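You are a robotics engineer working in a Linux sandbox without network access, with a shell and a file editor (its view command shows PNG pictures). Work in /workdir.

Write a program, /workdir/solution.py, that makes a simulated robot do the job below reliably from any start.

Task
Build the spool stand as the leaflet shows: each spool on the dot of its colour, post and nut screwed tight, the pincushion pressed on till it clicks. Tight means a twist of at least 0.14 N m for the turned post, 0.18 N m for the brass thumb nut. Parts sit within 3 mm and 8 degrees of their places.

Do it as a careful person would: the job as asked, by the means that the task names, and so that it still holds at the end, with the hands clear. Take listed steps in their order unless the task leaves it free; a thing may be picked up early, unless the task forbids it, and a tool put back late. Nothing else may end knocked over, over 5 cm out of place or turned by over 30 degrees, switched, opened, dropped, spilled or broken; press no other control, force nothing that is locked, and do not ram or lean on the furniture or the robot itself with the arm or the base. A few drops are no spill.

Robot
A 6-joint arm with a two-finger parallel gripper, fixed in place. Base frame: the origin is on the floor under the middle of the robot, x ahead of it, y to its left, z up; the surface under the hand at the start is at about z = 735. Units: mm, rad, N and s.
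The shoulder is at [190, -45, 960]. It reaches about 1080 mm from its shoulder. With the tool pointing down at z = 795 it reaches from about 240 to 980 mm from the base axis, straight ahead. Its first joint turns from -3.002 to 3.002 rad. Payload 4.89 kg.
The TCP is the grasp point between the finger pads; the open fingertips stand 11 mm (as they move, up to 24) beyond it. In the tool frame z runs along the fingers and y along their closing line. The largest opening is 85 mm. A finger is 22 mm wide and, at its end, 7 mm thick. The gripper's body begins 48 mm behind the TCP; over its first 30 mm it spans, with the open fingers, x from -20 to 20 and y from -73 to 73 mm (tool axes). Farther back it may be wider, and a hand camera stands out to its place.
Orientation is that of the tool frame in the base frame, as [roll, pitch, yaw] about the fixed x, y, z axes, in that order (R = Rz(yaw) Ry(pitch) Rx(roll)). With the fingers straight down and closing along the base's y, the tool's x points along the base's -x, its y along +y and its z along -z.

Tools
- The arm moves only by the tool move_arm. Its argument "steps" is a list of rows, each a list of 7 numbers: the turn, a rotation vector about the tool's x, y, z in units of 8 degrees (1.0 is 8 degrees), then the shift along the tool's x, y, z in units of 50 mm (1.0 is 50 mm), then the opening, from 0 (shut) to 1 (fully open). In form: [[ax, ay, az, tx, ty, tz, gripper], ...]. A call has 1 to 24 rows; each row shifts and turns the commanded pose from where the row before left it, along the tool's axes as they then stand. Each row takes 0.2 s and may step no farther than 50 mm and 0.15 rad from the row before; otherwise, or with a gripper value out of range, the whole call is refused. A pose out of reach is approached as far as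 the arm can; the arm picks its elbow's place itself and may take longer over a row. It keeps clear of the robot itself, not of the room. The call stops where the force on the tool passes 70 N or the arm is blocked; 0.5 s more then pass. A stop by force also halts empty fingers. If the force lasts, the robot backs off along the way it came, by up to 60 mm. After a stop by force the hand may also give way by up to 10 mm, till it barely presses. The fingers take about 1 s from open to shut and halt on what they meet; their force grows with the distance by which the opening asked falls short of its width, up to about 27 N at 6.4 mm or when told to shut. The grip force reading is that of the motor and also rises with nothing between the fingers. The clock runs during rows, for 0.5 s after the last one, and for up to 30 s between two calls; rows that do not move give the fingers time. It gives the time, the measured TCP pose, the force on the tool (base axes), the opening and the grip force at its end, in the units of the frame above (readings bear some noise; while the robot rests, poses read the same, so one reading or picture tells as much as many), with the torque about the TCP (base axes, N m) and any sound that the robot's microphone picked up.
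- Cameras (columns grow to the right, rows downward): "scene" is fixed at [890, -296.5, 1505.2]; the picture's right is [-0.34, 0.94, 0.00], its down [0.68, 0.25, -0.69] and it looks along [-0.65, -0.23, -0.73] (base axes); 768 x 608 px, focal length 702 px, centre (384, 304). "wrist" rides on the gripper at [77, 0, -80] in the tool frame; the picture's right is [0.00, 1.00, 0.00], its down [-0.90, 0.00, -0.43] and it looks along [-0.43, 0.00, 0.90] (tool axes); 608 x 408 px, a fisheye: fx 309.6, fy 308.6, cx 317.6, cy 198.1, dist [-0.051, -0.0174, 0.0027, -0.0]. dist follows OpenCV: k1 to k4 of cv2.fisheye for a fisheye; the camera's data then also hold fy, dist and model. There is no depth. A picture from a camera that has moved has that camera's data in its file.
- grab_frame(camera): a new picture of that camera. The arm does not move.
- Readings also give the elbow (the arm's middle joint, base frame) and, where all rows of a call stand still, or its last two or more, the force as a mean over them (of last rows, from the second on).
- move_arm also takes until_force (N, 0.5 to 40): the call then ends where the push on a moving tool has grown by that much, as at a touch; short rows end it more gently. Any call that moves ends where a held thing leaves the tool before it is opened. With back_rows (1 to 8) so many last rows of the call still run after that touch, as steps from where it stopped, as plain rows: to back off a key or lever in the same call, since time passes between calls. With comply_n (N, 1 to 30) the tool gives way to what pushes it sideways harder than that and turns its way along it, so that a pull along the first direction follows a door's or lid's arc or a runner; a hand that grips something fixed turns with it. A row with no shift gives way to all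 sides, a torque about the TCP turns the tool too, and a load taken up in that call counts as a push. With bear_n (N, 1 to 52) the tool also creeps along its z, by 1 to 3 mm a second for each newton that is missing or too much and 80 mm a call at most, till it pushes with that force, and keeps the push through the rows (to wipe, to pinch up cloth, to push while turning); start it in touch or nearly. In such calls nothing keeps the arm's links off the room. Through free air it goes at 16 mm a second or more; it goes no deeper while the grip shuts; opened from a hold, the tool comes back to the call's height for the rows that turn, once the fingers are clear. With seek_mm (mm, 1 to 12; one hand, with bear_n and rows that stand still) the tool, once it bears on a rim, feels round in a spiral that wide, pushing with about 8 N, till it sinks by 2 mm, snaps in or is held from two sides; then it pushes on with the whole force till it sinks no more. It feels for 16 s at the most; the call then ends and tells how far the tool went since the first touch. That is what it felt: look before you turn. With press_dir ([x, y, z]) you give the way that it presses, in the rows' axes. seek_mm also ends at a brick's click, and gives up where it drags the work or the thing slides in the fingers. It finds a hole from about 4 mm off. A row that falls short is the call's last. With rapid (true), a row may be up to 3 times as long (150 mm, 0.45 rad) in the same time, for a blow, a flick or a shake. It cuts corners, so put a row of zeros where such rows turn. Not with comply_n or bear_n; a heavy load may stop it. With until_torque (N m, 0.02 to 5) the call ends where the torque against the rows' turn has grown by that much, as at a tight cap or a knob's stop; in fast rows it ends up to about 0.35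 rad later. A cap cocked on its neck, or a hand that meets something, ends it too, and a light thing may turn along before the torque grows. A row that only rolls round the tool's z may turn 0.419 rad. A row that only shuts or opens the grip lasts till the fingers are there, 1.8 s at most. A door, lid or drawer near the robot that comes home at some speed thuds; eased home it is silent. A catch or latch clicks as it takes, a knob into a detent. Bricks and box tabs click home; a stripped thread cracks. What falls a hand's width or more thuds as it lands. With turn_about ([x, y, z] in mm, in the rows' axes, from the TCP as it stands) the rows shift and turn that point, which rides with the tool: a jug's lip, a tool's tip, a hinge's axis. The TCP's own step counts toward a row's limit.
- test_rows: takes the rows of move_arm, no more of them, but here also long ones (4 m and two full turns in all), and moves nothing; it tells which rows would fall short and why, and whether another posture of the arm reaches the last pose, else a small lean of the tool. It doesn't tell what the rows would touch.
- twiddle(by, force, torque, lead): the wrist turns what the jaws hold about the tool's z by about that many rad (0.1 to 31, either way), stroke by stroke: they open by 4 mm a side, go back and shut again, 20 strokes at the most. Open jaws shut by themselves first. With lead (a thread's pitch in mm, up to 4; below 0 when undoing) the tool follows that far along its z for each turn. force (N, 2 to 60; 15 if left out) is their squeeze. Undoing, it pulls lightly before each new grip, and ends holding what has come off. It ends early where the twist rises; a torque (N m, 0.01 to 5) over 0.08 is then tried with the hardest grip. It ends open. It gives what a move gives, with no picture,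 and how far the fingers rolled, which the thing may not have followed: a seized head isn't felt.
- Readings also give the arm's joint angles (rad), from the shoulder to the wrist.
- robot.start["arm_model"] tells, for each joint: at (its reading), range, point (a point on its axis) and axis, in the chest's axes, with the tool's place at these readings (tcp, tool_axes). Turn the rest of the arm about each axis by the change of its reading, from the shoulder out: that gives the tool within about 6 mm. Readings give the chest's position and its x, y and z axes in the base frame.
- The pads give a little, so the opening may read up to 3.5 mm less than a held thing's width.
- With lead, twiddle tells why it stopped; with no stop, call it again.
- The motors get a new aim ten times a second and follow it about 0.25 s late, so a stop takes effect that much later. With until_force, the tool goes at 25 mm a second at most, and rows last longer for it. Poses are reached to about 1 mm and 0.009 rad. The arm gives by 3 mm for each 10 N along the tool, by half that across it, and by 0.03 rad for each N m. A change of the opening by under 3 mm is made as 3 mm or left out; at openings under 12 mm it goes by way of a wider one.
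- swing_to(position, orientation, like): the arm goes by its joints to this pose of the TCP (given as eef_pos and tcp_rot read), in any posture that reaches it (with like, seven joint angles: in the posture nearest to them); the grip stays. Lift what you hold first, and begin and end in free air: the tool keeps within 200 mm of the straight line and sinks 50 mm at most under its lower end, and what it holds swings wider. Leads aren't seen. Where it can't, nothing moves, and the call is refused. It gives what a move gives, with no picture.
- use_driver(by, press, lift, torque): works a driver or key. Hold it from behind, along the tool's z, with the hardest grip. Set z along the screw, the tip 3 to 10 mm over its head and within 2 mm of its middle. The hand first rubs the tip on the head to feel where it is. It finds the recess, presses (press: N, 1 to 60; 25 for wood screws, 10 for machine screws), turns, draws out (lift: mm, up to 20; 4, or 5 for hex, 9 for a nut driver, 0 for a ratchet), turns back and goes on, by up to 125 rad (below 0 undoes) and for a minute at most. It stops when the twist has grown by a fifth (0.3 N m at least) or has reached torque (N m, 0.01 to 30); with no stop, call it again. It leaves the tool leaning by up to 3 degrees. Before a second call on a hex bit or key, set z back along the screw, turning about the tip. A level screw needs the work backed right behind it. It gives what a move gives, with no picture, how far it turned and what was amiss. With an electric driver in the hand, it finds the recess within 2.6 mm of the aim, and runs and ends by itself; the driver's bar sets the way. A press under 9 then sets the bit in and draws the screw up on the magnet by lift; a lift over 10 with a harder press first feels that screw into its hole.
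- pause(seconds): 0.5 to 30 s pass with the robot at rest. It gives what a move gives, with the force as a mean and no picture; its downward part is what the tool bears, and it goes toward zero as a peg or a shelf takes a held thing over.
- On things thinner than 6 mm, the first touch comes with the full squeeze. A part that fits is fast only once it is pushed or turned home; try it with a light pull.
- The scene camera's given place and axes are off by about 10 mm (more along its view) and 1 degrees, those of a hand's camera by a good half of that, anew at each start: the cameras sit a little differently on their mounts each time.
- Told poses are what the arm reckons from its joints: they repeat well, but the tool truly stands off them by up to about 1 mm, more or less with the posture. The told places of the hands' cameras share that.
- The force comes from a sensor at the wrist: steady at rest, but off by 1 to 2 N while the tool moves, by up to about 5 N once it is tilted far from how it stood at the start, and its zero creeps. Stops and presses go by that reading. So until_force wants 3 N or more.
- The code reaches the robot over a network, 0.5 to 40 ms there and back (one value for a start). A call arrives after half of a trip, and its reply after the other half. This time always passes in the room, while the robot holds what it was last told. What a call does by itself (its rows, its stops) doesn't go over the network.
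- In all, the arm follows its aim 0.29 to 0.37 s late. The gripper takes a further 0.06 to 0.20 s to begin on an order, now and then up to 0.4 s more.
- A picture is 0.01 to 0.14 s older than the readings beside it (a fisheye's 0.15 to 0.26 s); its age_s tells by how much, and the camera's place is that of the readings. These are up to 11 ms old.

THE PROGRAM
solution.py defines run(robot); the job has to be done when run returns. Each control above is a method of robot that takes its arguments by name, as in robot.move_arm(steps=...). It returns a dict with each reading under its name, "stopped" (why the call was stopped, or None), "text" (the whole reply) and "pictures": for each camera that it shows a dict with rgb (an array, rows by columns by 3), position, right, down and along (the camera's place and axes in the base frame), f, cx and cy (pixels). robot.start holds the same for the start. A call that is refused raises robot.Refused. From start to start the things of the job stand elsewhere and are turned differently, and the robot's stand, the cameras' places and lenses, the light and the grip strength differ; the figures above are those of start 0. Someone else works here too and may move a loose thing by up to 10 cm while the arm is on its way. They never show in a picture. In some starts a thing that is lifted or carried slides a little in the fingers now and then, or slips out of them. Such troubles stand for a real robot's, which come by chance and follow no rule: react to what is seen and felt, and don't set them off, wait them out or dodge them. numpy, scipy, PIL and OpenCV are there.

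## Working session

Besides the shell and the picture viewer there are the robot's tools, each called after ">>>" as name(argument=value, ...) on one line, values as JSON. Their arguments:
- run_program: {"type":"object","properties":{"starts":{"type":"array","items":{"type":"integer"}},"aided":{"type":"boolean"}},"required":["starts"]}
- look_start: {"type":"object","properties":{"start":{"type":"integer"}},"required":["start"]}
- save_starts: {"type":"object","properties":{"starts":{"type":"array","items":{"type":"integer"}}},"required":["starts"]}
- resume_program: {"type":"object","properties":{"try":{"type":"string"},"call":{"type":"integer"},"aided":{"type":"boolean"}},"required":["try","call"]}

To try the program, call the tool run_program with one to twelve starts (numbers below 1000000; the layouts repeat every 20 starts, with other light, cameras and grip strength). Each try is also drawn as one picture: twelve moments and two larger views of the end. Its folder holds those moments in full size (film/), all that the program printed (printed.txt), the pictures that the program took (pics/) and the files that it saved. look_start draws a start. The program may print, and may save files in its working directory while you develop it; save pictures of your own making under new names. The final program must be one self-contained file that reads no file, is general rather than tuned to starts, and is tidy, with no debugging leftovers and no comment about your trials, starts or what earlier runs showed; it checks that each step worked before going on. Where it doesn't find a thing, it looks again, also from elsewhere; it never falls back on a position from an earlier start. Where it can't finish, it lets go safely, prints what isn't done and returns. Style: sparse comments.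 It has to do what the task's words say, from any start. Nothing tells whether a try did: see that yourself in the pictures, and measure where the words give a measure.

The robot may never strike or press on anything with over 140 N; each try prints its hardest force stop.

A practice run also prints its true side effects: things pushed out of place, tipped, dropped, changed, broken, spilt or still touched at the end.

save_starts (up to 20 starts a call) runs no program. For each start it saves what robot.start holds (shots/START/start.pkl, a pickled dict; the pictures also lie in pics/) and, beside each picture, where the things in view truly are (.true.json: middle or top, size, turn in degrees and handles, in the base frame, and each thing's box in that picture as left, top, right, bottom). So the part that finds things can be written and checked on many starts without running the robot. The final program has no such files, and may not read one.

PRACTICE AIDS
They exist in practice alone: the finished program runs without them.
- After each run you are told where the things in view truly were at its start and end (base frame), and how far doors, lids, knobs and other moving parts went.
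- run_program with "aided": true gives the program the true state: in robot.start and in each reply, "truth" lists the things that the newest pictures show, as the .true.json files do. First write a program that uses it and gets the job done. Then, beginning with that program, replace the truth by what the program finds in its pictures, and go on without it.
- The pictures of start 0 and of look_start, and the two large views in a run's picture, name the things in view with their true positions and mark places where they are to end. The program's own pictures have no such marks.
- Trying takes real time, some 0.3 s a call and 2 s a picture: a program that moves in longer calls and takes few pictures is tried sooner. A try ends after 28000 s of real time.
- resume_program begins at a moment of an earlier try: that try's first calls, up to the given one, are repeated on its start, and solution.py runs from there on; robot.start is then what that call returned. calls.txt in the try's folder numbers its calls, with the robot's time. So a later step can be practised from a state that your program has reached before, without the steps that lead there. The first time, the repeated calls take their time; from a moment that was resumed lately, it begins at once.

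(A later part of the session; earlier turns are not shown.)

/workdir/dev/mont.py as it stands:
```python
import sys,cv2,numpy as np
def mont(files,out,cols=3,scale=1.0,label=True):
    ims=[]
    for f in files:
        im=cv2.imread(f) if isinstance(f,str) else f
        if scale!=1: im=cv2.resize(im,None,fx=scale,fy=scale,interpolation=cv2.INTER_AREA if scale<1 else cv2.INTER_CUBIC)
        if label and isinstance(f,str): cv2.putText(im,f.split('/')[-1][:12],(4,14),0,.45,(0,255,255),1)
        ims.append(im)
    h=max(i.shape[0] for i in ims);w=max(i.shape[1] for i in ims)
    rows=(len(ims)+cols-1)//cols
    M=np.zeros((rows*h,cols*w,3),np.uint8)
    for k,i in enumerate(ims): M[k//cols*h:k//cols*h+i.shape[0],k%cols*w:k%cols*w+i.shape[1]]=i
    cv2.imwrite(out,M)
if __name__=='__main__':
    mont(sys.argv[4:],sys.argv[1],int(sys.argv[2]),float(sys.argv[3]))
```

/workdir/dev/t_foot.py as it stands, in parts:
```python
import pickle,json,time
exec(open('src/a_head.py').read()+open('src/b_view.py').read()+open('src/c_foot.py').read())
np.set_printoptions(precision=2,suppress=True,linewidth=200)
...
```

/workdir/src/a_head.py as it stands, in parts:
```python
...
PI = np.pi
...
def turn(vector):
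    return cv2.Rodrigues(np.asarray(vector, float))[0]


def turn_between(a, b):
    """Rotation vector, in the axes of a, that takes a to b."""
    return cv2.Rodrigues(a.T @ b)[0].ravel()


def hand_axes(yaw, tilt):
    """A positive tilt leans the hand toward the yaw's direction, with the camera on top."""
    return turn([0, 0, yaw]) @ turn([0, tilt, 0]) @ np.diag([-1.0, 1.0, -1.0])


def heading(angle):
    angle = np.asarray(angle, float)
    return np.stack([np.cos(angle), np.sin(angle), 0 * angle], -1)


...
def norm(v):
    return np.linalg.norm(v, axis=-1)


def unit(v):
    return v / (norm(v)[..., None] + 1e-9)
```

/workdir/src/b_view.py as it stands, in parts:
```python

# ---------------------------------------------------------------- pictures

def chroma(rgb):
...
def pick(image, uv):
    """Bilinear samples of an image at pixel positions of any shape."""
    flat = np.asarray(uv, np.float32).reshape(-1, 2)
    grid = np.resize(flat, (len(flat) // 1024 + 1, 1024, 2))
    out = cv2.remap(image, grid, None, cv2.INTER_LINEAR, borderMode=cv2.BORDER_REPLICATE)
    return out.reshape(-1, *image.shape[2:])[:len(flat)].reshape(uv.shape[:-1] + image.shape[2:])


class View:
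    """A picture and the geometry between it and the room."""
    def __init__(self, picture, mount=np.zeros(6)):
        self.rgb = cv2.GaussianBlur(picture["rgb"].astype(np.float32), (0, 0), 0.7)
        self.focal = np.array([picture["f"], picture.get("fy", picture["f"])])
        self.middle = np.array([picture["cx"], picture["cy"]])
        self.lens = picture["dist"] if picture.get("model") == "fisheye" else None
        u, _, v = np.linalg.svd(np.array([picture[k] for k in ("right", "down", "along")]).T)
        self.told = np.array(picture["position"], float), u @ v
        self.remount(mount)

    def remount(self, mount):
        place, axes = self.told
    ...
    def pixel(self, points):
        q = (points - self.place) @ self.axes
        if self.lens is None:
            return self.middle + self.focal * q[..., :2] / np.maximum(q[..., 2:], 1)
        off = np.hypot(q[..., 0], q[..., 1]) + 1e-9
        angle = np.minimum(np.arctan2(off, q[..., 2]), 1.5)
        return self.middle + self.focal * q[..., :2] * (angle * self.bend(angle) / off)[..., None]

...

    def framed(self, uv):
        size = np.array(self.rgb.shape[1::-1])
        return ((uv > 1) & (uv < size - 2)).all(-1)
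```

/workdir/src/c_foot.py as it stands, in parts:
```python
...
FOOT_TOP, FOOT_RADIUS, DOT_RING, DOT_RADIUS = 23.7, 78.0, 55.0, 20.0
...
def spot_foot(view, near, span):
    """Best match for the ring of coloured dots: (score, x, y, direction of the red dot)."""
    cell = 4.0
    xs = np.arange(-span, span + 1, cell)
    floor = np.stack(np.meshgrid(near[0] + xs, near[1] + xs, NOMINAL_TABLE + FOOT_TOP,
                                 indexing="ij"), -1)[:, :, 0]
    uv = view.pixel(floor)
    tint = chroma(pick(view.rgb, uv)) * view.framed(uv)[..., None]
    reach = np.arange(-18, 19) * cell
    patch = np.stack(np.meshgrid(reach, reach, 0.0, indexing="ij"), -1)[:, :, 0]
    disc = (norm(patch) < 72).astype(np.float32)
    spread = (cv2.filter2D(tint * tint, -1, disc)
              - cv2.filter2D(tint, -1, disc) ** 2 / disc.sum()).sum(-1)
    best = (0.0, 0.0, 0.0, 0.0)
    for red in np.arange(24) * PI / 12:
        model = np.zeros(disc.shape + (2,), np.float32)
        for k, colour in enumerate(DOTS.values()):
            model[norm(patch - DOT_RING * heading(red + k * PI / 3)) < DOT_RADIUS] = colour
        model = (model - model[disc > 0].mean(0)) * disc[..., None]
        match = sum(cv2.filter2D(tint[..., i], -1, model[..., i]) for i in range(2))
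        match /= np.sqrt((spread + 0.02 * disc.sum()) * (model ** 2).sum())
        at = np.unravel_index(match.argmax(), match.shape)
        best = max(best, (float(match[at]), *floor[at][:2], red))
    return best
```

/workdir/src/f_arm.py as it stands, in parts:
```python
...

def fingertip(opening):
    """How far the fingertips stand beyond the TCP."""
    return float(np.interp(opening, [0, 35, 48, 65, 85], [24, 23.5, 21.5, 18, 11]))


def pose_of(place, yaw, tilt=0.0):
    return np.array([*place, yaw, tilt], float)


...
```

>>> run_program(starts=[11,12,13,14,15,16,17,18,19], aided=true)

```text
start 11: the program ran to its end; ended at 95 s after 80 calls; force stops 0; side effects: none; picture: runs/019_start11/film.png
truly, at the start (base frame, mm): red wooden spool middle [652.0, -724.0, 755.0], turned 32.0 degrees; orange wooden spool middle [630.0, -525.0, 755.0], turned -82.0 degrees; yellow wooden spool middle [527.0, -750.0, 755.0], turned -133.0 degrees; green wooden spool middle [605.0, -629.0, 755.0], turned 164.0 degrees; blue wooden spool middle [364.0, -762.0, 755.0], turned 19.0 degrees; purple wooden spool middle [437.0, -483.0, 755.0], turned -150.0 degrees; upper tier middle [237.0, -620.0, 747.0], turned -73.0 degrees; wound steel bobbin middle [686.0, -648.0, 741.0], turned 11.0 degrees; wound steel bobbin middle [565.0, -564.0, 741.0], turned 52.0 degrees; wound steel bobbin middle [607.0, -435.0, 741.0], turned 166.0 degrees; wound steel bobbin middle [644.0, -793.0, 741.0], turned 12.0 degrees; china thimble middle [199.0, -775.0, 747.0], turned 174.0 degrees; turned post middle [167.0, -840.0, 750.0], turned 101.0 degrees; brass thumb nut middle [286.0, -755.0, 749.0], turned -156.0 degrees; pincushion top middle [226.0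, -493.0, 754.0], turned 55.0 degrees; grooved post middle [85.0, -620.0, 806.0], turned 180.0 degrees
truly, at the end (base frame, mm): red wooden spool middle [652.0, -724.0, 755.0], turned 32.0 degrees; orange wooden spool middle [630.0, -525.0, 755.0], turned -82.0 degrees; yellow wooden spool middle [527.0, -750.0, 755.0], turned -133.0 degrees; green wooden spool middle [605.0, -629.0, 755.0], turned 164.0 degrees; blue wooden spool middle [364.0, -762.0, 755.0], turned 19.0 degrees; purple wooden spool middle [437.0, -483.0, 755.0], turned -150.0 degrees; upper tier middle [237.0, -620.0, 747.0], turned -73.0 degrees; wound steel bobbin middle [686.0, -648.0, 741.0], turned 11.0 degrees; wound steel bobbin middle [565.0, -564.0, 741.0], turned 52.0 degrees; wound steel bobbin middle [607.0, -435.0, 741.0], turned 166.0 degrees; wound steel bobbin middle [644.0, -793.0, 741.0], turned 12.0 degrees; china thimble middle [199.0, -775.0, 747.0], turned 174.0 degrees; turned post middle [167.0, -840.0, 750.0], turned 101.0 degrees; brass thumb nut middle [286.0, -755.0, 749.0], turned -156.0 degrees; pincushion top middle [226.0, -493.0, 754.0], turned 55.0 degrees; grooved post middle [85.0, -620.0, 806.0], turned 180.0 degrees
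-1.57 out of reach
n 15

start 12: the program ran to its end; ended at 100 s after 80 calls; force stops 0; side effects: none; picture: runs/019_start12/film.png
truly, at the start (base frame, mm): red wooden spool middle [686.0, -389.0, 755.0], turned 11.0 degrees; orange wooden spool middle [560.0, -524.0, 755.0], turned 84.0 degrees; yellow wooden spool middle [651.0, -624.0, 755.0], turned -95.0 degrees; green wooden spool middle [404.0, -396.0, 755.0], turned 173.0 degrees; blue wooden spool middle [550.0, -376.0, 755.0], turned 36.0 degrees; purple wooden spool middle [590.0, -602.0, 755.0], turned -22.0 degrees; upper tier middle [197.0, -482.0, 747.0], turned 49.0 degrees; wound steel bobbin middle [662.0, -453.0, 741.0], turned -58.0 degrees; wound steel bobbin middle [462.0, -354.0, 741.0], turned -113.0 degrees; wound steel bobbin middle [624.0, -380.0, 741.0], turned 166.0 degrees; wound steel bobbin middle [708.0, -343.0, 741.0], turned -129.0 degrees; china thimble middle [577.0, -464.0, 747.0], turned -74.0 degrees; turned post middle [290.0, -625.0, 750.0], turned 153.0 degrees; brass thumb nut middle [452.0, -677.0, 749.0], turned 6.0 degrees; pincushion top middle [338.0, -356.0, 754.0], turned -126.0 degrees; stand foot middle [450.0, -535.0, 763.0], turned 180.0 degrees
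truly, at the end (base frame, mm): red wooden spool middle [686.0, -389.0, 755.0], turned 11.0 degrees; orange wooden spool middle [560.0, -524.0, 755.0], turned 84.0 degrees; yellow wooden spool middle [651.0, -624.0, 755.0], turned -95.0 degrees; green wooden spool middle [404.0, -396.0, 755.0], turned 173.0 degrees; blue wooden spool middle [550.0, -376.0, 755.0], turned 36.0 degrees; purple wooden spool middle [590.0, -602.0, 755.0], turned -22.0 degrees; upper tier middle [197.0, -482.0, 747.0], turned 49.0 degrees; wound steel bobbin middle [662.0, -453.0, 741.0], turned -58.0 degrees; wound steel bobbin middle [462.0, -354.0, 741.0], turned -113.0 degrees; wound steel bobbin middle [624.0, -380.0, 741.0], turned 166.0 degrees; wound steel bobbin middle [708.0, -343.0, 741.0], turned -129.0 degrees; china thimble middle [577.0, -464.0, 747.0], turned -74.0 degrees; turned post middle [290.0, -625.0, 750.0], turned 153.0 degrees; brass thumb nut middle [452.0, -677.0, 749.0], turned 6.0 degrees; pincushion top middle [338.0, -356.0, 754.0], turned -126.0 degrees; grooved post middle [85.0, -520.0, 806.0], turned 180.0 degrees
n 15

start 13: the program ran to its end; ended at 102 s after 81 calls; force stops 0; side effects: none; picture: runs/019_start13/film.png
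truly, at the start (base frame, mm): red wooden spool middle [594.0, -543.0, 755.0], turned 70.0 degrees; orange wooden spool middle [418.0, -693.0, 755.0], turned 47.0 degrees; yellow wooden spool middle [442.0, -426.0, 755.0], turned 10.0 degrees; green wooden spool middle [540.0, -484.0, 755.0], turned -39.0 degrees; blue wooden spool middle [651.0, -540.0, 755.0], turned 12.0 degrees; purple wooden spool middle [644.0, -684.0, 755.0], turned -147.0 degrees; upper tier middle [182.0, -559.0, 747.0], turned -81.0 degrees; wound steel bobbin middle [666.0, -459.0, 741.0], turned -150.0 degrees; wound steel bobbin middle [521.0, -713.0, 741.0], turned -176.0 degrees; wound steel bobbin middle [618.0, -610.0, 741.0], turned 138.0 degrees; wound steel bobbin middle [523.0, -619.0, 741.0], turned -125.0 degrees; china thimble middle [296.0, -655.0, 747.0], turned 134.0 degrees; turned post middle [147.0, -706.0, 750.0], turned -47.0 degrees; brass thumb nut middle [30.0, -460.0, 749.0], turned 163.0 degrees; pincushion top middle [217.0, -417.0, 754.0], turned 107.0 degrees; stand foot middle [400.0, -535.0, 763.0], turned 180.0 degrees
truly, at the end (base frame, mm): red wooden spool middle [594.0, -543.0, 755.0], turned 70.0 degrees; orange wooden spool middle [418.0, -693.0, 755.0], turned 47.0 degrees; yellow wooden spool middle [442.0, -426.0, 755.0], turned 10.0 degrees; green wooden spool middle [540.0, -484.0, 755.0], turned -39.0 degrees; blue wooden spool middle [651.0, -540.0, 755.0], turned 12.0 degrees; purple wooden spool middle [644.0, -684.0, 755.0], turned -147.0 degrees; upper tier middle [182.0, -559.0, 747.0], turned -81.0 degrees; wound steel bobbin middle [666.0, -459.0, 741.0], turned -150.0 degrees; wound steel bobbin middle [521.0, -713.0, 741.0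], turned -176.0 degrees; wound steel bobbin middle [618.0, -610.0, 741.0], turned 138.0 degrees; wound steel bobbin middle [523.0, -619.0, 741.0], turned -125.0 degrees; china thimble middle [296.0, -655.0, 747.0], turned 134.0 degrees; turned post middle [147.0, -706.0, 750.0], turned -47.0 degrees; brass thumb nut middle [30.0, -460.0, 749.0], turned 163.0 degrees; pincushion top middle [217.0, -417.0, 754.0], turned 107.0 degrees; grooved post middle [35.0, -520.0, 806.0], turned 180.0 degrees
n 15

start 14: the program ran to its end; ended at 105 s after 81 calls; force stops 0; side effects: none; picture: runs/019_start14/film.png
truly, at the start (base frame, mm): red wooden spool middle [492.0, -314.0, 755.0], turned -128.0 degrees; orange wooden spool middle [463.0, -622.0, 755.0], turned -127.0 degrees; yellow wooden spool middle [569.0, -535.0, 755.0], turned -31.0 degrees; green wooden spool middle [663.0, -410.0, 755.0], turned -162.0 degrees; blue wooden spool middle [665.0, -317.0, 755.0], turned -120.0 degrees; purple wooden spool middle [567.0, -420.0, 755.0], turned 92.0 degrees; upper tier middle [206.0, -517.0, 747.0], turned 8.0 degrees; wound steel bobbin middle [688.0, -608.0, 741.0], turned -86.0 degrees; wound steel bobbin middle [679.0, -506.0, 741.0], turned -86.0 degrees; wound steel bobbin middle [623.0, -579.0, 741.0], turned -31.0 degrees; wound steel bobbin middle [558.0, -607.0, 741.0], turned -121.0 degrees; china thimble middle [425.0, -356.0, 747.0], turned 22.0 degrees; turned post middle [306.0, -652.0, 750.0], turned 98.0 degrees; brass thumb nut middle [101.0, -395.0, 749.0], turned -149.0 degrees; pincushion top middle [329.0, -360.0, 754.0], turned -169.0 degrees; stand foot middle [450.0, -485.0, 763.0], turned 180.0 degrees
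truly, at the end (base frame, mm): red wooden spool middle [492.0, -314.0, 755.0], turned -128.0 degrees; orange wooden spool middle [463.0, -622.0, 755.0], turned -127.0 degrees; yellow wooden spool middle [569.0, -535.0, 755.0], turned -31.0 degrees; green wooden spool middle [663.0, -410.0, 755.0], turned -162.0 degrees; blue wooden spool middle [665.0, -317.0, 755.0], turned -120.0 degrees; purple wooden spool middle [567.0, -420.0, 755.0], turned 92.0 degrees; upper tier middle [206.0, -517.0, 747.0], turned 8.0 degrees; wound steel bobbin middle [688.0, -608.0, 741.0], turned -86.0 degrees; wound steel bobbin middle [679.0, -506.0, 741.0], turned -86.0 degrees; wound steel bobbin middle [623.0, -579.0, 741.0], turned -31.0 degrees; wound steel bobbin middle [558.0, -607.0, 741.0], turned -121.0 degrees; china thimble middle [425.0, -356.0, 747.0], turned 22.0 degrees; turned post middle [306.0, -652.0, 750.0], turned 98.0 degrees; brass thumb nut middle [101.0, -395.0, 749.0], turned -149.0 degrees; pincushion top middle [329.0, -360.0, 754.0], turned -169.0 degrees; grooved post middle [85.0, -470.0, 806.0], turned 180.0 degrees
n 15

start 15: the program ran to its end; ended at 101 s after 80 calls; force stops 0; side effects: none; picture: runs/019_start15/film.png
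truly, at the start (base frame, mm): red wooden spool middle [432.0, -462.0, 755.0], turned 31.0 degrees; orange wooden spool middle [489.0, -570.0, 755.0], turned -22.0 degrees; yellow wooden spool middle [304.0, -759.0, 755.0], turned 87.0 degrees; green wooden spool middle [227.0, -726.0, 755.0], turned 44.0 degrees; blue wooden spool middle [531.0, -511.0, 755.0], turned -179.0 degrees; purple wooden spool middle [506.0, -705.0, 755.0], turned -44.0 degrees; upper tier middle [110.0, -582.0, 747.0], turned 98.0 degrees; wound steel bobbin middle [431.0, -662.0, 741.0], turned -75.0 degrees; wound steel bobbin middle [212.0, -447.0, 741.0], turned 136.0 degrees; wound steel bobbin middle [363.0, -700.0, 741.0], turned -34.0 degrees; wound steel bobbin middle [408.0, -574.0, 741.0], turned -125.0 degrees; china thimble middle [319.0, -429.0, 747.0], turned 175.0 degrees; turned post middle [18.0, -807.0, 750.0], turned 159.0 degrees; brass thumb nut middle [148.0, -716.0, 749.0], turned 80.0 degrees; pincushion top middle [122.0, -425.0, 754.0], turned 109.0 degrees; grooved post middle [-65.0, -570.0, 806.0], turned 180.0 degrees
truly, at the end (base frame, mm): red wooden spool middle [432.0, -462.0, 755.0], turned 31.0 degrees; orange wooden spool middle [489.0, -570.0, 755.0], turned -22.0 degrees; yellow wooden spool middle [304.0, -759.0, 755.0], turned 87.0 degrees; green wooden spool middle [227.0, -726.0, 755.0], turned 44.0 degrees; blue wooden spool middle [531.0, -511.0, 755.0], turned -179.0 degrees; purple wooden spool middle [506.0, -705.0, 755.0], turned -44.0 degrees; upper tier middle [110.0, -582.0, 747.0], turned 98.0 degrees; wound steel bobbin middle [431.0, -662.0, 741.0], turned -75.0 degrees; wound steel bobbin middle [212.0, -447.0, 741.0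], turned 136.0 degrees; wound steel bobbin middle [363.0, -700.0, 741.0], turned -34.0 degrees; wound steel bobbin middle [408.0, -574.0, 741.0], turned -125.0 degrees; china thimble middle [319.0, -429.0, 747.0], turned 175.0 degrees; turned post middle [18.0, -807.0, 750.0], turned 159.0 degrees; brass thumb nut middle [148.0, -716.0, 749.0], turned 80.0 degrees; pincushion top middle [122.0, -425.0, 754.0], turned 109.0 degrees; grooved post middle [-65.0, -570.0, 806.0], turned 180.0 degrees
n 15

start 16: the program ran to its end; ended at 104 s after 81 calls; force stops 0; side effects: none; picture: runs/019_start16/film.png
truly, at the start (base frame, mm): red wooden spool middle [678.0, -555.0, 755.0], turned 50.0 degrees; orange wooden spool middle [593.0, -582.0, 755.0], turned -154.0 degrees; yellow wooden spool middle [669.0, -471.0, 755.0], turned -21.0 degrees; green wooden spool middle [601.0, -493.0, 755.0], turned 4.0 degrees; blue wooden spool middle [655.0, -351.0, 755.0], turned 75.0 degrees; purple wooden spool middle [313.0, -566.0, 755.0], turned -163.0 degrees; upper tier middle [200.0, -536.0, 747.0], turned -38.0 degrees; wound steel bobbin middle [536.0, -358.0, 741.0], turned -42.0 degrees; wound steel bobbin middle [651.0, -302.0, 741.0], turned -24.0 degrees; wound steel bobbin middle [706.0, -339.0, 741.0], turned -102.0 degrees; wound steel bobbin middle [610.0, -359.0, 741.0], turned 82.0 degrees; china thimble middle [134.0, -393.0, 747.0], turned -44.0 degrees; turned post middle [469.0, -328.0, 750.0], turned -159.0 degrees; brass thumb nut middle [220.0, -322.0, 749.0], turned -2.0 degrees; pincushion top middle [591.0, -296.0, 754.0], turned 86.0 degrees; stand foot middle [450.0, -485.0, 763.0], turned 180.0 degrees
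truly, at the end (base frame, mm): red wooden spool middle [678.0, -555.0, 755.0], turned 50.0 degrees; orange wooden spool middle [593.0, -582.0, 755.0], turned -154.0 degrees; yellow wooden spool middle [669.0, -471.0, 755.0], turned -21.0 degrees; green wooden spool middle [601.0, -493.0, 755.0], turned 4.0 degrees; blue wooden spool middle [655.0, -351.0, 755.0], turned 75.0 degrees; purple wooden spool middle [313.0, -566.0, 755.0], turned -163.0 degrees; upper tier middle [200.0, -536.0, 747.0], turned -38.0 degrees; wound steel bobbin middle [536.0, -358.0, 741.0], turned -42.0 degrees; wound steel bobbin middle [651.0, -302.0, 741.0], turned -24.0 degrees; wound steel bobbin middle [706.0, -339.0, 741.0], turned -102.0 degrees; wound steel bobbin middle [610.0, -359.0, 741.0], turned 82.0 degrees; china thimble middle [134.0, -393.0, 747.0], turned -44.0 degrees; turned post middle [469.0, -328.0, 750.0], turned -159.0 degrees; brass thumb nut middle [220.0, -322.0, 749.0], turned -2.0 degrees; pincushion top middle [591.0, -296.0, 754.0], turned 86.0 degrees; grooved post middle [85.0, -470.0, 806.0], turned 180.0 degrees
n 15

start 17: the program ran to its end; ended at 101 s after 80 calls; force stops 0; side effects: none; picture: runs/019_start17/film.png
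truly, at the start (base frame, mm): red wooden spool middle [464.0, -498.0, 755.0], turned 35.0 degrees; orange wooden spool middle [555.0, -492.0, 755.0], turned -178.0 degrees; yellow wooden spool middle [227.0, -659.0, 755.0], turned -172.0 degrees; green wooden spool middle [350.0, -407.0, 755.0], turned 70.0 degrees; blue wooden spool middle [489.0, -754.0, 755.0], turned 128.0 degrees; purple wooden spool middle [347.0, -473.0, 755.0], turned -10.0 degrees; upper tier middle [108.0, -585.0, 747.0], turned 154.0 degrees; wound steel bobbin middle [420.0, -441.0, 741.0], turned -3.0 degrees; wound steel bobbin middle [497.0, -568.0, 741.0], turned 15.0 degrees; wound steel bobbin middle [239.0, -534.0, 741.0], turned 88.0 degrees; wound steel bobbin middle [477.0, -402.0, 741.0], turned -152.0 degrees; china thimble middle [331.0, -768.0, 747.0], turned -4.0 degrees; turned post middle [491.0, -642.0, 750.0], turned 145.0 degrees; brass thumb nut middle [92.0, -790.0, 749.0], turned 71.0 degrees; pincushion top middle [174.0, -437.0, 754.0], turned -81.0 degrees; stand foot middle [350.0, -585.0, 763.0], turned 180.0 degrees
truly, at the end (base frame, mm): red wooden spool middle [464.0, -498.0, 755.0], turned 35.0 degrees; orange wooden spool middle [555.0, -492.0, 755.0], turned -178.0 degrees; yellow wooden spool middle [227.0, -659.0, 755.0], turned -172.0 degrees; green wooden spool middle [350.0, -407.0, 755.0], turned 70.0 degrees; purple wooden spool middle [347.0, -473.0, 755.0], turned -10.0 degrees; upper tier middle [108.0, -585.0, 747.0], turned 154.0 degrees; wound steel bobbin middle [420.0, -441.0, 741.0], turned -3.0 degrees; wound steel bobbin middle [239.0, -534.0, 741.0], turned 88.0 degrees; wound steel bobbin middle [477.0, -402.0, 741.0],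 turned -152.0 degrees; china thimble middle [331.0, -768.0, 747.0], turned -4.0 degrees; turned post middle [491.0, -642.0, 750.0], turned 145.0 degrees; brass thumb nut middle [92.0, -790.0, 749.0], turned 71.0 degrees; pincushion top middle [174.0, -437.0, 754.0], turned -81.0 degrees; grooved post middle [-15.0, -570.0, 806.0], turned 180.0 degrees; grooved post middle [-15.0, -620.0, 806.0], turned 0.0 degrees; grooved post middle [-15.0, -670.0, 806.0], turned 180.0 degrees
n 15

start 18: the program ran to its end; ended at 104 s after 80 calls; force stops 0; side effects: none; picture: runs/019_start18/film.png
truly, at the start (base frame, mm): red wooden spool middle [549.0, -468.0, 755.0], turned -101.0 degrees; orange wooden spool middle [375.0, -743.0, 755.0], turned -108.0 degrees; yellow wooden spool middle [566.0, -720.0, 755.0], turned 66.0 degrees; green wooden spool middle [122.0, -584.0, 755.0], turned -9.0 degrees; blue wooden spool middle [443.0, -683.0, 755.0], turned -163.0 degrees; purple wooden spool middle [423.0, -501.0, 755.0], turned -62.0 degrees; upper tier middle [58.0, -488.0, 747.0], turned 178.0 degrees; wound steel bobbin middle [451.0, -436.0, 741.0], turned -21.0 degrees; wound steel bobbin middle [384.0, -449.0, 741.0], turned 6.0 degrees; wound steel bobbin middle [497.0, -683.0, 741.0], turned -158.0 degrees; wound steel bobbin middle [149.0, -490.0, 741.0], turned -15.0 degrees; china thimble middle [557.0, -409.0, 747.0], turned -145.0 degrees; turned post middle [110.0, -703.0, 750.0], turned 7.0 degrees; brass thumb nut middle [302.0, -752.0, 749.0], turned -107.0 degrees; pincushion top middle [27.0, -721.0, 754.0], turned 131.0 degrees; stand foot middle [300.0, -585.0, 763.0], turned 180.0 degrees
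truly, at the end (base frame, mm): red wooden spool middle [549.0, -468.0, 755.0], turned -101.0 degrees; orange wooden spool middle [375.0, -743.0, 755.0], turned -108.0 degrees; yellow wooden spool middle [566.0, -720.0, 755.0], turned 66.0 degrees; green wooden spool middle [122.0, -584.0, 755.0], turned -9.0 degrees; blue wooden spool middle [443.0, -683.0, 755.0], turned -163.0 degrees; purple wooden spool middle [423.0, -501.0, 755.0], turned -62.0 degrees; upper tier middle [58.0, -488.0, 747.0], turned 178.0 degrees; wound steel bobbin middle [451.0, -436.0, 741.0], turned -21.0 degrees; wound steel bobbin middle [384.0, -449.0, 741.0], turned 6.0 degrees; wound steel bobbin middle [497.0, -683.0, 741.0], turned -158.0 degrees; wound steel bobbin middle [149.0, -490.0, 741.0], turned -15.0 degrees; china thimble middle [557.0, -409.0, 747.0], turned -145.0 degrees; turned post middle [110.0, -703.0, 750.0], turned 7.0 degrees; brass thumb nut middle [302.0, -752.0, 749.0], turned -107.0 degrees; pincushion top middle [27.0, -721.0, 754.0], turned 131.0 degrees; grooved post middle [-65.0, -570.0, 806.0], turned 180.0 degrees
n 15

start 19: the program ran to its end; ended at 100 s after 80 calls; force stops 0; side effects: none; picture: runs/019_start19/film.png
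truly, at the start (base frame, mm): red wooden spool middle [529.0, -543.0, 755.0], turned 144.0 degrees; orange wooden spool middle [496.0, -486.0, 755.0], turned -35.0 degrees; yellow wooden spool middle [587.0, -540.0, 755.0], turned 56.0 degrees; green wooden spool middle [325.0, -368.0, 755.0], turned -170.0 degrees; blue wooden spool middle [537.0, -661.0, 755.0], turned -77.0 degrees; purple wooden spool middle [403.0, -727.0, 755.0], turned -166.0 degrees; upper tier middle [183.0, -488.0, 747.0], turned -3.0 degrees; wound steel bobbin middle [385.0, -396.0, 741.0], turned -163.0 degrees; wound steel bobbin middle [246.0, -578.0, 741.0], turned 12.0 degrees; wound steel bobbin middle [521.0, -394.0, 741.0], turned -75.0 degrees; wound steel bobbin middle [614.0, -442.0, 741.0], turned -147.0 degrees; china thimble middle [562.0, -395.0, 747.0], turned -149.0 degrees; turned post middle [256.0, -703.0, 750.0], turned 71.0 degrees; brass thumb nut middle [26.0, -720.0, 749.0], turned -7.0 degrees; pincushion top middle [63.0, -407.0, 754.0], turned 118.0 degrees; grooved post middle [-15.0, -520.0, 806.0], turned 180.0 degrees
truly, at the end (base frame, mm): red wooden spool middle [529.0, -543.0, 755.0], turned 144.0 degrees; orange wooden spool middle [496.0, -486.0, 755.0], turned -35.0 degrees; yellow wooden spool middle [587.0, -540.0, 755.0], turned 56.0 degrees; green wooden spool middle [325.0, -368.0, 755.0], turned -170.0 degrees; blue wooden spool middle [537.0, -661.0, 755.0], turned -77.0 degrees; purple wooden spool middle [403.0, -727.0, 755.0], turned -166.0 degrees; upper tier middle [183.0, -488.0, 747.0], turned -3.0 degrees; wound steel bobbin middle [385.0, -396.0, 741.0], turned -163.0 degrees; wound steel bobbin middle [246.0, -578.0,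 741.0], turned 12.0 degrees; wound steel bobbin middle [521.0, -394.0, 741.0], turned -75.0 degrees; wound steel bobbin middle [614.0, -442.0, 741.0], turned -147.0 degrees; china thimble middle [562.0, -395.0, 747.0], turned -149.0 degrees; turned post middle [256.0, -703.0, 750.0], turned 71.0 degrees; brass thumb nut middle [26.0, -720.0, 749.0], turned -7.0 degrees; pincushion top middle [63.0, -407.0, 754.0], turned 118.0 degrees; grooved post middle [-15.0, -520.0, 806.0], turned 180.0 degrees
n 15
```

```bash
cd /workdir; python - <<'E'
import re
s=open('src/f_arm.py').read()
a=s.index('def fingertip');b=s.index('def pose_of')
s=s[:a]+s[b:]
open('src/f_arm.py','w').write(s)
s=open('src/b_view.py').read()
s=s.replace('''# ---------------------------------------------------------------- pictures
''','''# ---------------------------------------------------------------- the hand's shape

def fingertip(opening):
    """How far the fingertips stand beyond the TCP."""
    return float(np.interp(opening, [0, 35, 48, 65, 85], [24, 23.5, 21.5, 18, 11]))


def finger_links(opening):
    """Each link of one finger: half its width and its corners in the tool's y and z."""
    y, z = opening / 2, fingertip(opening)
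    return [(11, [(y, z), (y + 7, z), (y + 9, z - 38), (y, z - 38)]),
            (14, [(y, z - 37), (y + 12, z - 34), (y + 31, z - 46), (y + 24, z - 57), (y, z - 50)]),
            (14, [(y + 31, z - 46), (66, -70), (54, -78), (y + 21, z - 55)]),
            (20, [(y + 14, z - 42), (22, -80), (6, -80), (y, z - 42)])]


def finger_points(opening, spacing):
    """Points on the surface of each link of both fingers, in tool axes."""
    clouds = []
    for half, corners in finger_links(opening):
        rim = np.concatenate([np.linspace(a, b, int(norm(np.subtract(a, b)) / spacing) + 1, False)
                              for a, b in zip(corners, corners[1:] + corners[:1])])
        cloud = np.concatenate([np.c_[np.full(len(rim), x), rim] for x in (-half, 0, half)])
        clouds += [cloud, cloud * [1, -1, 1]]
    return clouds


# ---------------------------------------------------------------- pictures
''')
s=s.replace('''    def framed(self, uv):
        size = np.array(self.rgb.shape[1::-1])
        return ((uv > 1) & (uv < size - 2)).all(-1)
''','''    def mask_hand(self, hand, opening, grow):
        """Marks what the fingers and the rim of the lens cover."""
        self.hand = hand
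        covered = np.zeros(self.clear.shape, np.uint8)
        for cloud in finger_points(opening, 10):
            outline = cv2.convexHull(self.pixel(hand[0] + cloud @ hand[1].T).astype(np.int32))
            cv2.fillConvexPoly(covered, outline, 1)
        covered = cv2.dilate(covered, np.ones((2 * grow + 1,) * 2, np.uint8))
        rows, columns = np.indices(covered.shape)
        covered[np.hypot(columns - self.middle[0], rows - self.middle[1]) > 0.93 * self.focal[0]] = 1
        self.clear = np.pad(1 - covered[2:-2, 2:-2], 2).astype(np.float32)

    def shows(self, uv):
        return pick(self.clear, uv) > 0.99

    def edges(self, points, tangents, reach):
        """The strongest edge across each piece of outline: pixels, normals and contrasts."""
        uv = self.pixel(points)
        normal = unit(self.pixel(points + 0.1 * tangents) - uv)[:, ::-1] * [1, -1]
        steps = np.arange(-reach - 1, reach + 1.1, 0.5)
        strip = pick(self.rgb, uv[:, None] + steps[:, None] * normal[:, None])
        slope = norm(strip[:, 2:] - strip[:, :-2])
        bias = 1 - 0.4 * (steps[2:-2] / reach) ** 2
        peak, each = (slope[:, 1:-1] * bias).argmax(1) + 1, np.arange(len(uv))
        before, top, after = (slope[each, peak + i] for i in (-1, 0, 1))
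        fine = np.clip(0.5 * (after - before) / np.maximum(2 * top - before - after, 1e-3), -1, 1)
        found = uv + (steps[peak + 1] + 0.5 * fine)[:, None] * normal
        crest = (top >= before) & (top >= after) & self.shows(found)
        return found, normal, crest * top / (norm(strip[each, peak + 1]) + 40)
''')
s=s.replace('''        self.remount(mount)

    def remount''','''        self.clear = np.pad(np.ones(np.subtract(self.rgb.shape[:2], 4), np.float32), 2)
        self.remount(mount)

    def remount''')
open('src/b_view.py','w').write(s)
s=open('src/c_foot.py').read()
s=s.replace('view.framed(uv)','view.shows(uv)')
s+='''
def dot_outlines(foot):
    around = np.arange(40) * PI / 20
    dots = foot[:3] + DOT_RING * heading(foot[3] + np.arange(6) * PI / 3)
    points = (dots[:, None] + DOT_RADIUS * heading(around)).reshape(-1, 3)
    return points, np.tile(heading(around + PI / 2), (6, 1))


def calibrate(views, foot):
    """Fits the camera's mount and the foot (x, y, z, direction of red) to the dots' outlines."""
    state = np.r_[foot, np.zeros(6)]
    for reach in (12, 10, 8, 5, 3, 2):
        seen = []
        for view in views:
            view.remount(state[4:])
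            seen.append(view.edges(*dot_outlines(state), reach))

        def misfit(trial):
            points, errors = dot_outlines(trial)[0], []
            for view, (found, normal, contrast) in zip(views, seen):
                view.remount(trial[4:])
                errors.append(((view.pixel(points) - found) * normal).sum(1) * (contrast > 0.02))
            prior = np.r_[trial[2] - foot[2], trial[4:7], 600 * trial[7:]] * 0.02
            return np.concatenate(errors + [prior])

        fit = least_squares(misfit, state, loss="cauchy", f_scale=reach / 6, x_scale="jac")
        state = fit.x
    errors = np.abs(fit.fun[:-7])
    return state[:4], state[4:], np.mean((errors > 0) & (errors < 0.6))

'''
open('src/c_foot.py','w').write(s)
E
cat > dev/data.py <<'E'
import pickle,glob,json,time,os,sys
sys.path.insert(0,'/workdir/dev')
for f in sorted(glob.glob('/workdir/src/[a-y]_*.py')): exec(compile(open(f).read(),f,'exec'))
from mont import mont
np.set_printoptions(precision=2,suppress=True,linewidth=200)
def rpy2R(r): return turn([0,0,r[2]])@turn([0,r[1],0])@turn([r[0],0,0])
def raw(s):
    f=[g for g in glob.glob(f'/workdir/runs/01[789]_start{s}/log.pkl')][0]
    return pickle.load(open(f,'rb'))
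def load(s,mount=None):
    log,T=raw(s);V=[]
    if mount is None: mount=np.load(f'/workdir/dev/cal{s}.npy')[4:]
    for tag,pic,r,pose in log:
        v=View(pic,mount);v.tag=tag;v.r=r;v.pose=pose;v.pic=pic
        v.mask_hand((np.array(r['eef_pos']),rpy2R(r['tcp_rot'])),r['gripper_width'],3);V.append(v)
    return V,T
def bgr(v): return np.clip(v.rgb[:,:,::-1],0,255).astype(np.uint8).copy()
E
cat > dev/t_cal.py <<'E'
from data import *
ims=[]
for s in range(20):
    V,T=load(s,np.zeros(6));t=time.time()
    C=[v for v in V if v.tag=='cal']
    g=np.array([spot_foot(v,v.pose[:2],120) for v in C]);f=np.r_[np.median(g[:,1:3],0),758.7,g[0,3]]
    foot,m,q=calibrate(C,f);np.save(f'dev/cal{s}.npy',np.r_[foot,m])
    ct=np.array([np.r_[(v.told[0]-v.hand[0])@v.hand[1],1000*turn_between(v.hand[1],v.told[1])] for v in V])
    tr=np.array([np.r_[v.told[0]-v.told[1]@turn(ct[:,3:].mean(0)/1000).T@ct[:,:3].mean(0)-v.pose[:3],1000*turn_between(hand_axes(*v.pose[3:]),v.told[1]@turn(ct[:,3:].mean(0)/1000).T)] for v in V])
    print(s,g[:,0].min().round(2),foot-[*[t for t in T if 'foot' in t['name']][0]['centre'][:2],758.7,PI/2],m[:3],(m[3:]*1000).round(),round(q,2),'cam',ct.mean(0)[:3].round(1),'track',tr.std(0).round(1))
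    if s in(7,8):
        for v in (V[3],V[7],V[-1]):
            v.remount(m);v.mask_hand(v.hand,v.r['gripper_width'],0);im=bgr(v);im[cv2.Canny((v.clear*255).astype(np.uint8),50,100)>0]=(0,255,0);ims.append(im)
mont(ims,'dev/a.png',3)
E
python dev/t_cal.py
```

```text
Traceback (most recent call last):
  File "/workdir/dev/t_cal.py", line 4, in <module>
    V,T=load(s,np.zeros(6));t=time.time()
        ~~~~^^^^^^^^^^^^^^^
  File "/workdir/dev/data.py", line 15, in load
    v.mask_hand((np.array(r['eef_pos']),rpy2R(r['tcp_rot'])),r['gripper_width'],3);V.append(v)
                          ~^^^^^^^^^^^
KeyError: 'eef_pos'
```

View /workdir/dev/a.png

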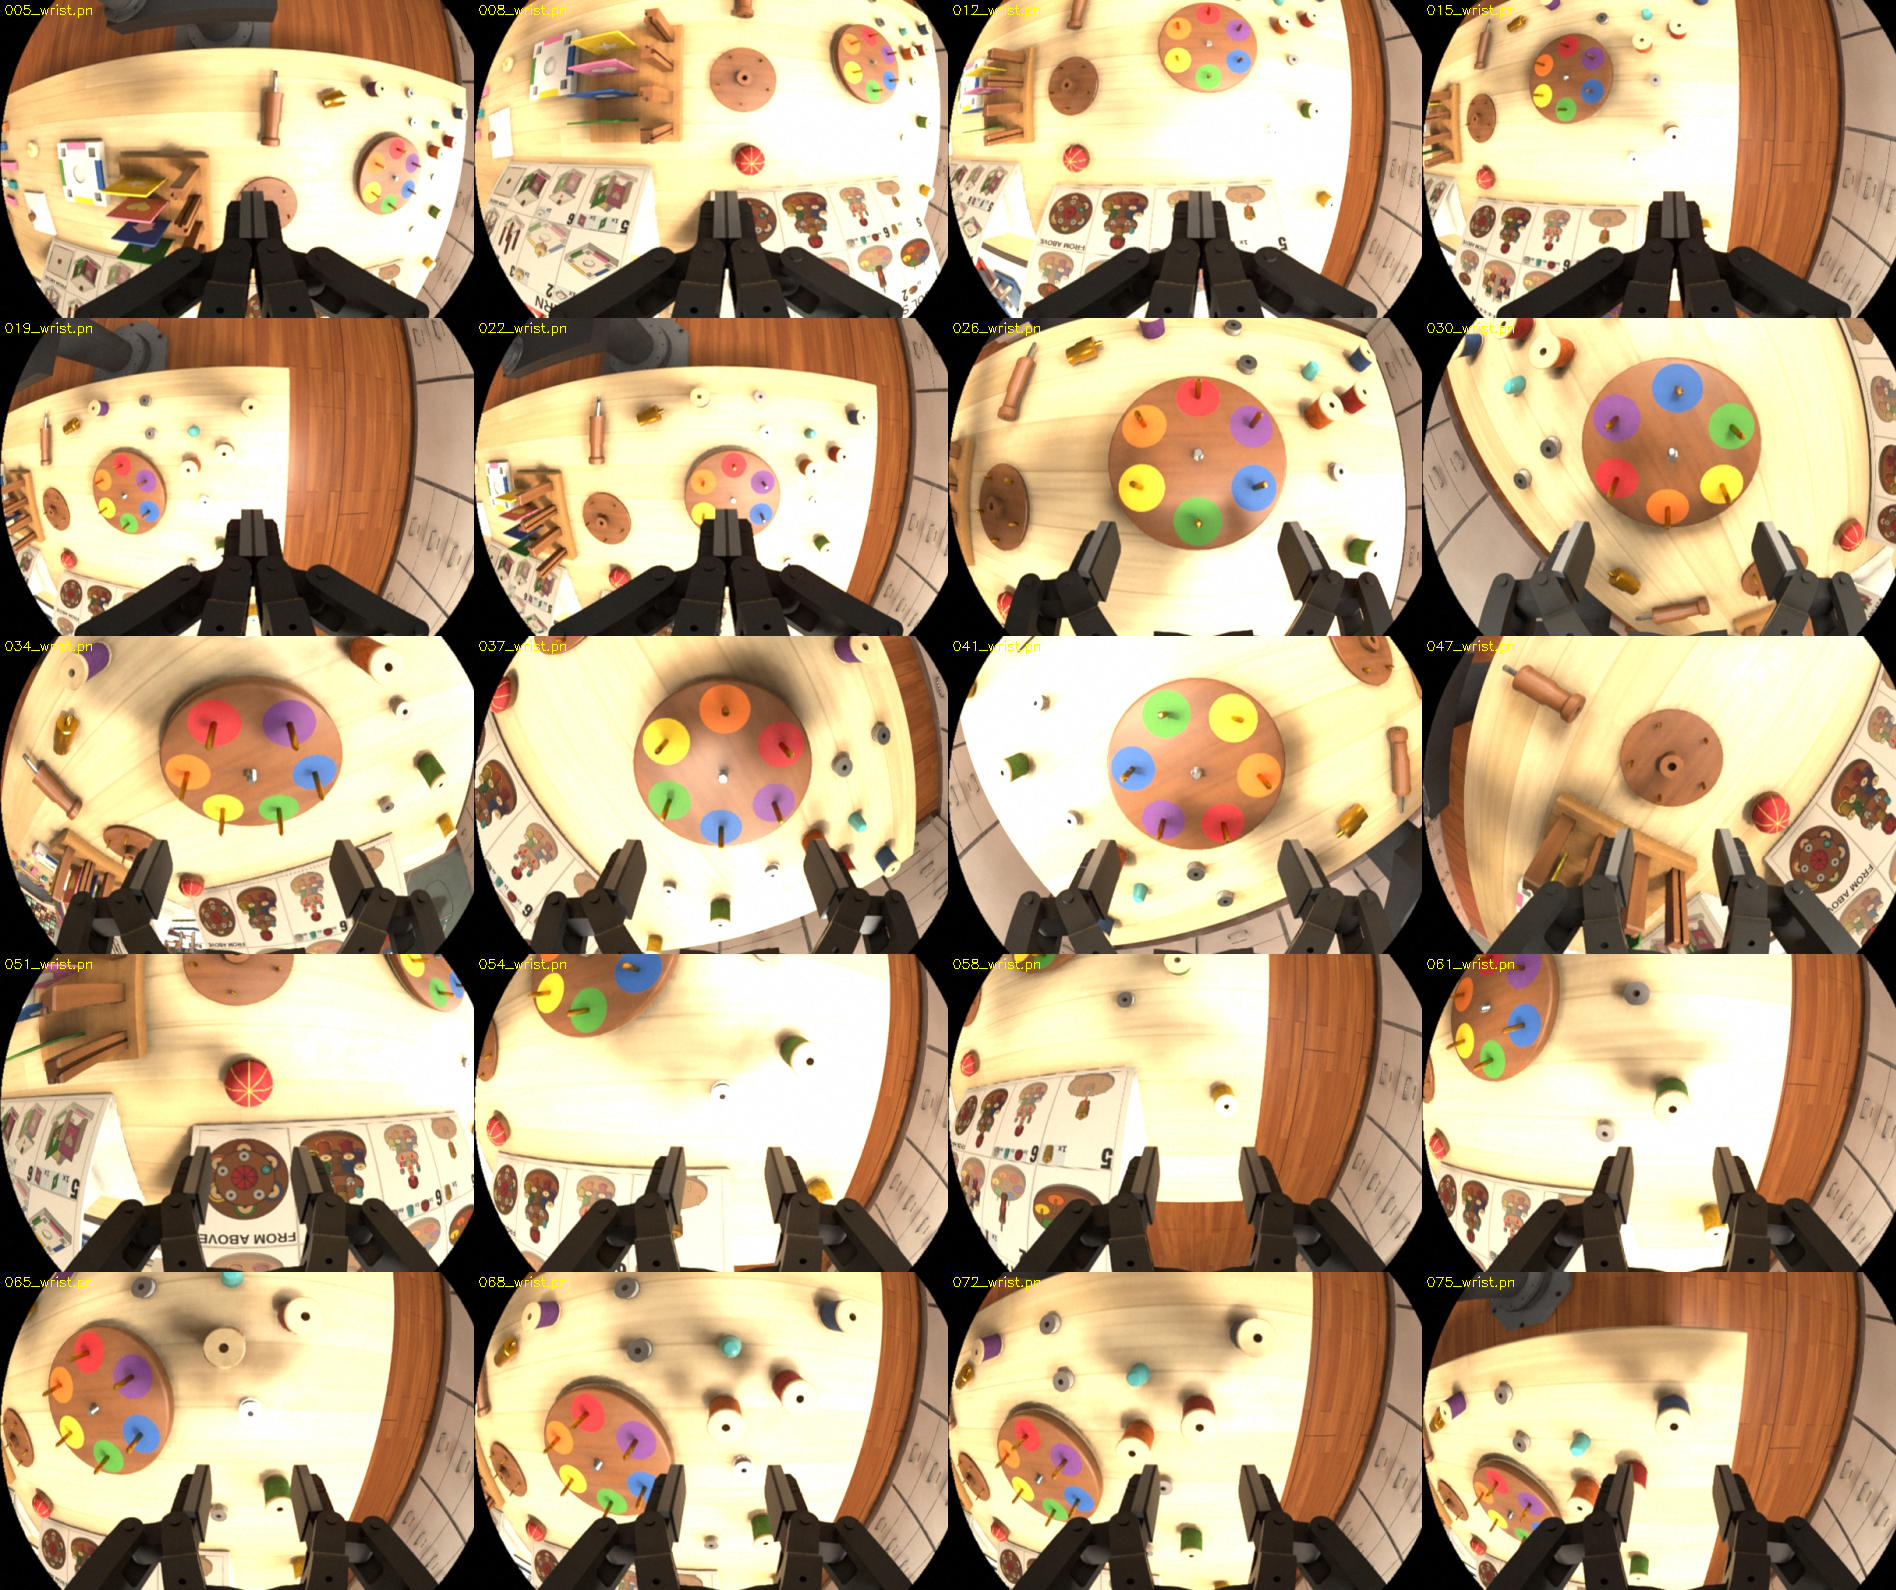

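```bash
cd /workdir; sed -i "s/v.mask_hand((np.array(r\['eef_pos'\]),rpy2R(r\['tcp_rot'\])),r\['gripper_width'\],3)/v.w={'survey':0,'cal':85}.get(tag,44);v.mask_hand((pose[:3],hand_axes(*pose[3:])),v.w,3)/" dev/data.py; sed -i "s/v.r\['gripper_width'\]/v.w/; s/,'track',tr.std(0).round(1)/,'track',np.median(np.abs(tr),0).round(1)/" dev/t_cal.py; python dev/t_cal.py
```

```text
0 0.78 [-0.41 -0.92 -0.8   0.01] [-4.04 -4.43 10.53] [11. -1.  2.] 0.74 cam [ 76.4  -0.  -79.5] track [0.3 0.2 0.1 0.7 1.3 0.8]
1 0.86 [ 0.36 -0.57 -0.44  0.01] [-5.4  -5.5  -2.47] [ -1.   4. -14.] 0.74 cam [ 76.1   0.2 -79.6] track [0.3 0.4 0.2 0.6 0.5 1. ]
2 0.82 [-0.25  0.    0.15  0.01] [ 0.22 -5.14  4.74] [ -1.   3. -11.] 0.84 cam [ 76.9  -0.4 -79.6] track [0.3 0.3 0.2 1.9 0.6 3.4]
3 0.85 [-0.81  0.65 -0.68  0.01] [ 0.43 -2.8  -4.34] [ 2. -6. -1.] 0.84 cam [ 77.1  -1.3 -79.3] track [0.6 0.5 0.3 0.4 0.8 1.3]
4 0.84 [-0.76 -0.65 -0.26  0.  ] [ -3.33  -5.29 -12.85] [ 2. 14.  2.] 0.85 cam [ 76.3  -0.7 -79.5] track [0.4 0.3 0.2 1.1 0.9 0.8]
5 0.85 [-0.11  0.88  0.1   0.  ] [ 3.15 -0.16  0.24] [ 9.  4. -4.] 0.82 cam [ 77.6  -0.2 -79.3] track [0.3 0.4 0.3 0.9 1.3 0.4]
6 0.81 [ 1.64  0.76 -0.43 -0.  ] [  1.71  -1.46 -16.52] [ -8.   3. -11.] 0.84 cam [ 76.1  -0.2 -77.2] track [0.3 0.3 0.3 1.4 0.5 2. ]
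7 0.84 [-1.13  0.35 -0.01 -0.01] [-3.11 -2.35 -3.25] [-3.  8.  2.] 0.7 cam [ 77.   -1.2 -79.6] track [0.7 0.6 0.2 1.3 2.3 3.2]
8 0.81 [ 0.73  0.28  0.33 -0.01] [5.09 0.91 3.51] [-5.  5.  9.] 0.82 cam [ 77.8   0.4 -79.9] track [0.2 0.3 0.3 0.7 1.6 0.5]
9 0.83 [-0.19 -0.23 -0.72  0.01] [ 2.01  6.9  -3.16] [-10.  -1.   2.] 0.82 cam [ 76.1  -0.7 -79.2] track [0.3 0.3 0.3 1.1 2.2 0.4]
10 0.82 [-0.38 -0.82 -0.41  0.  ] [ 2.67 -0.87  8.95] [ 5.  8. -4.] 0.76 cam [ 76.1  -0.7 -79.5] track [0.5 0.3 0.2 0.9 0.4 0.5]
11 0.86 [-1.25  0.83 -1.67 -0.01] [-0.81 -1.55 -6.16] [ 4. -7.  7.] 0.78 cam [ 77.1  -0.6 -79. ] track [0.5 0.3 0.2 1.  1.9 1.1]
12 0.85 [-0.08  0.91 -0.39  0.  ] [ 3.2   4.06 -2.81] [-10.  10.   8.] 0.78 cam [ 77.6  -0.3 -79.4] track [0.2 0.4 0.3 0.8 2.8 0.6]
13 0.85 [ 0.56 -1.34 -0.86 -0.01] [ 2.44  7.04 -0.09] [4. 7. 7.] 0.79 cam [ 76.1  -0.1 -79.4] track [0.4 0.3 0.2 2.8 1.7 1.5]
14 0.85 [-0.99 -0.69  0.72  0.01] [-0.41  0.77 -4.81] [ 7. 12. -9.] 0.79 cam [ 76.5  -1.1 -79.6] track [0.5 0.5 0.2 1.9 0.6 0.3]
15 0.83 [ 0.87  0.44  0.62 -0.  ] [0.53 0.36 4.83] [-1.  4.  2.] 0.87 cam [ 77.4   0.2 -79.6] track [0.2 0.3 0.2 1.1 0.4 2.3]
16 0.82 [ 0.74  1.14 -0.11 -0.01] [-2.71 -0.11 -2.56] [-5.  2.  3.] 0.82 cam [ 77.5   0.1 -79.6] track [0.4 0.4 0.2 0.4 1.6 0.8]
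17 0.82 [ 1.41 -0.02 -0.62 -0.  ] [ 1.45 -0.48 12.26] [10. -1.  0.] 0.81 cam [ 76.8   0.  -79.3] track [0.3 0.3 0.2 1.3 0.3 0.9]
18 0.83 [-0.78  0.45 -0.59  0.  ] [4.17 0.17 3.75] [ 0.  9. -2.] 0.81 cam [ 77.7  -1.3 -79.6] track [0.5 0.3 0.3 0.3 0.7 1.2]
19 0.85 [ 1.    0.06 -0.59  0.  ] [-0.74  1.09  2.71] [-15.  -7. -10.] 0.83 cam [ 76.1   0.4 -79.7] track [0.2 0.4 0.3 1.4 0.8 1.9]
```

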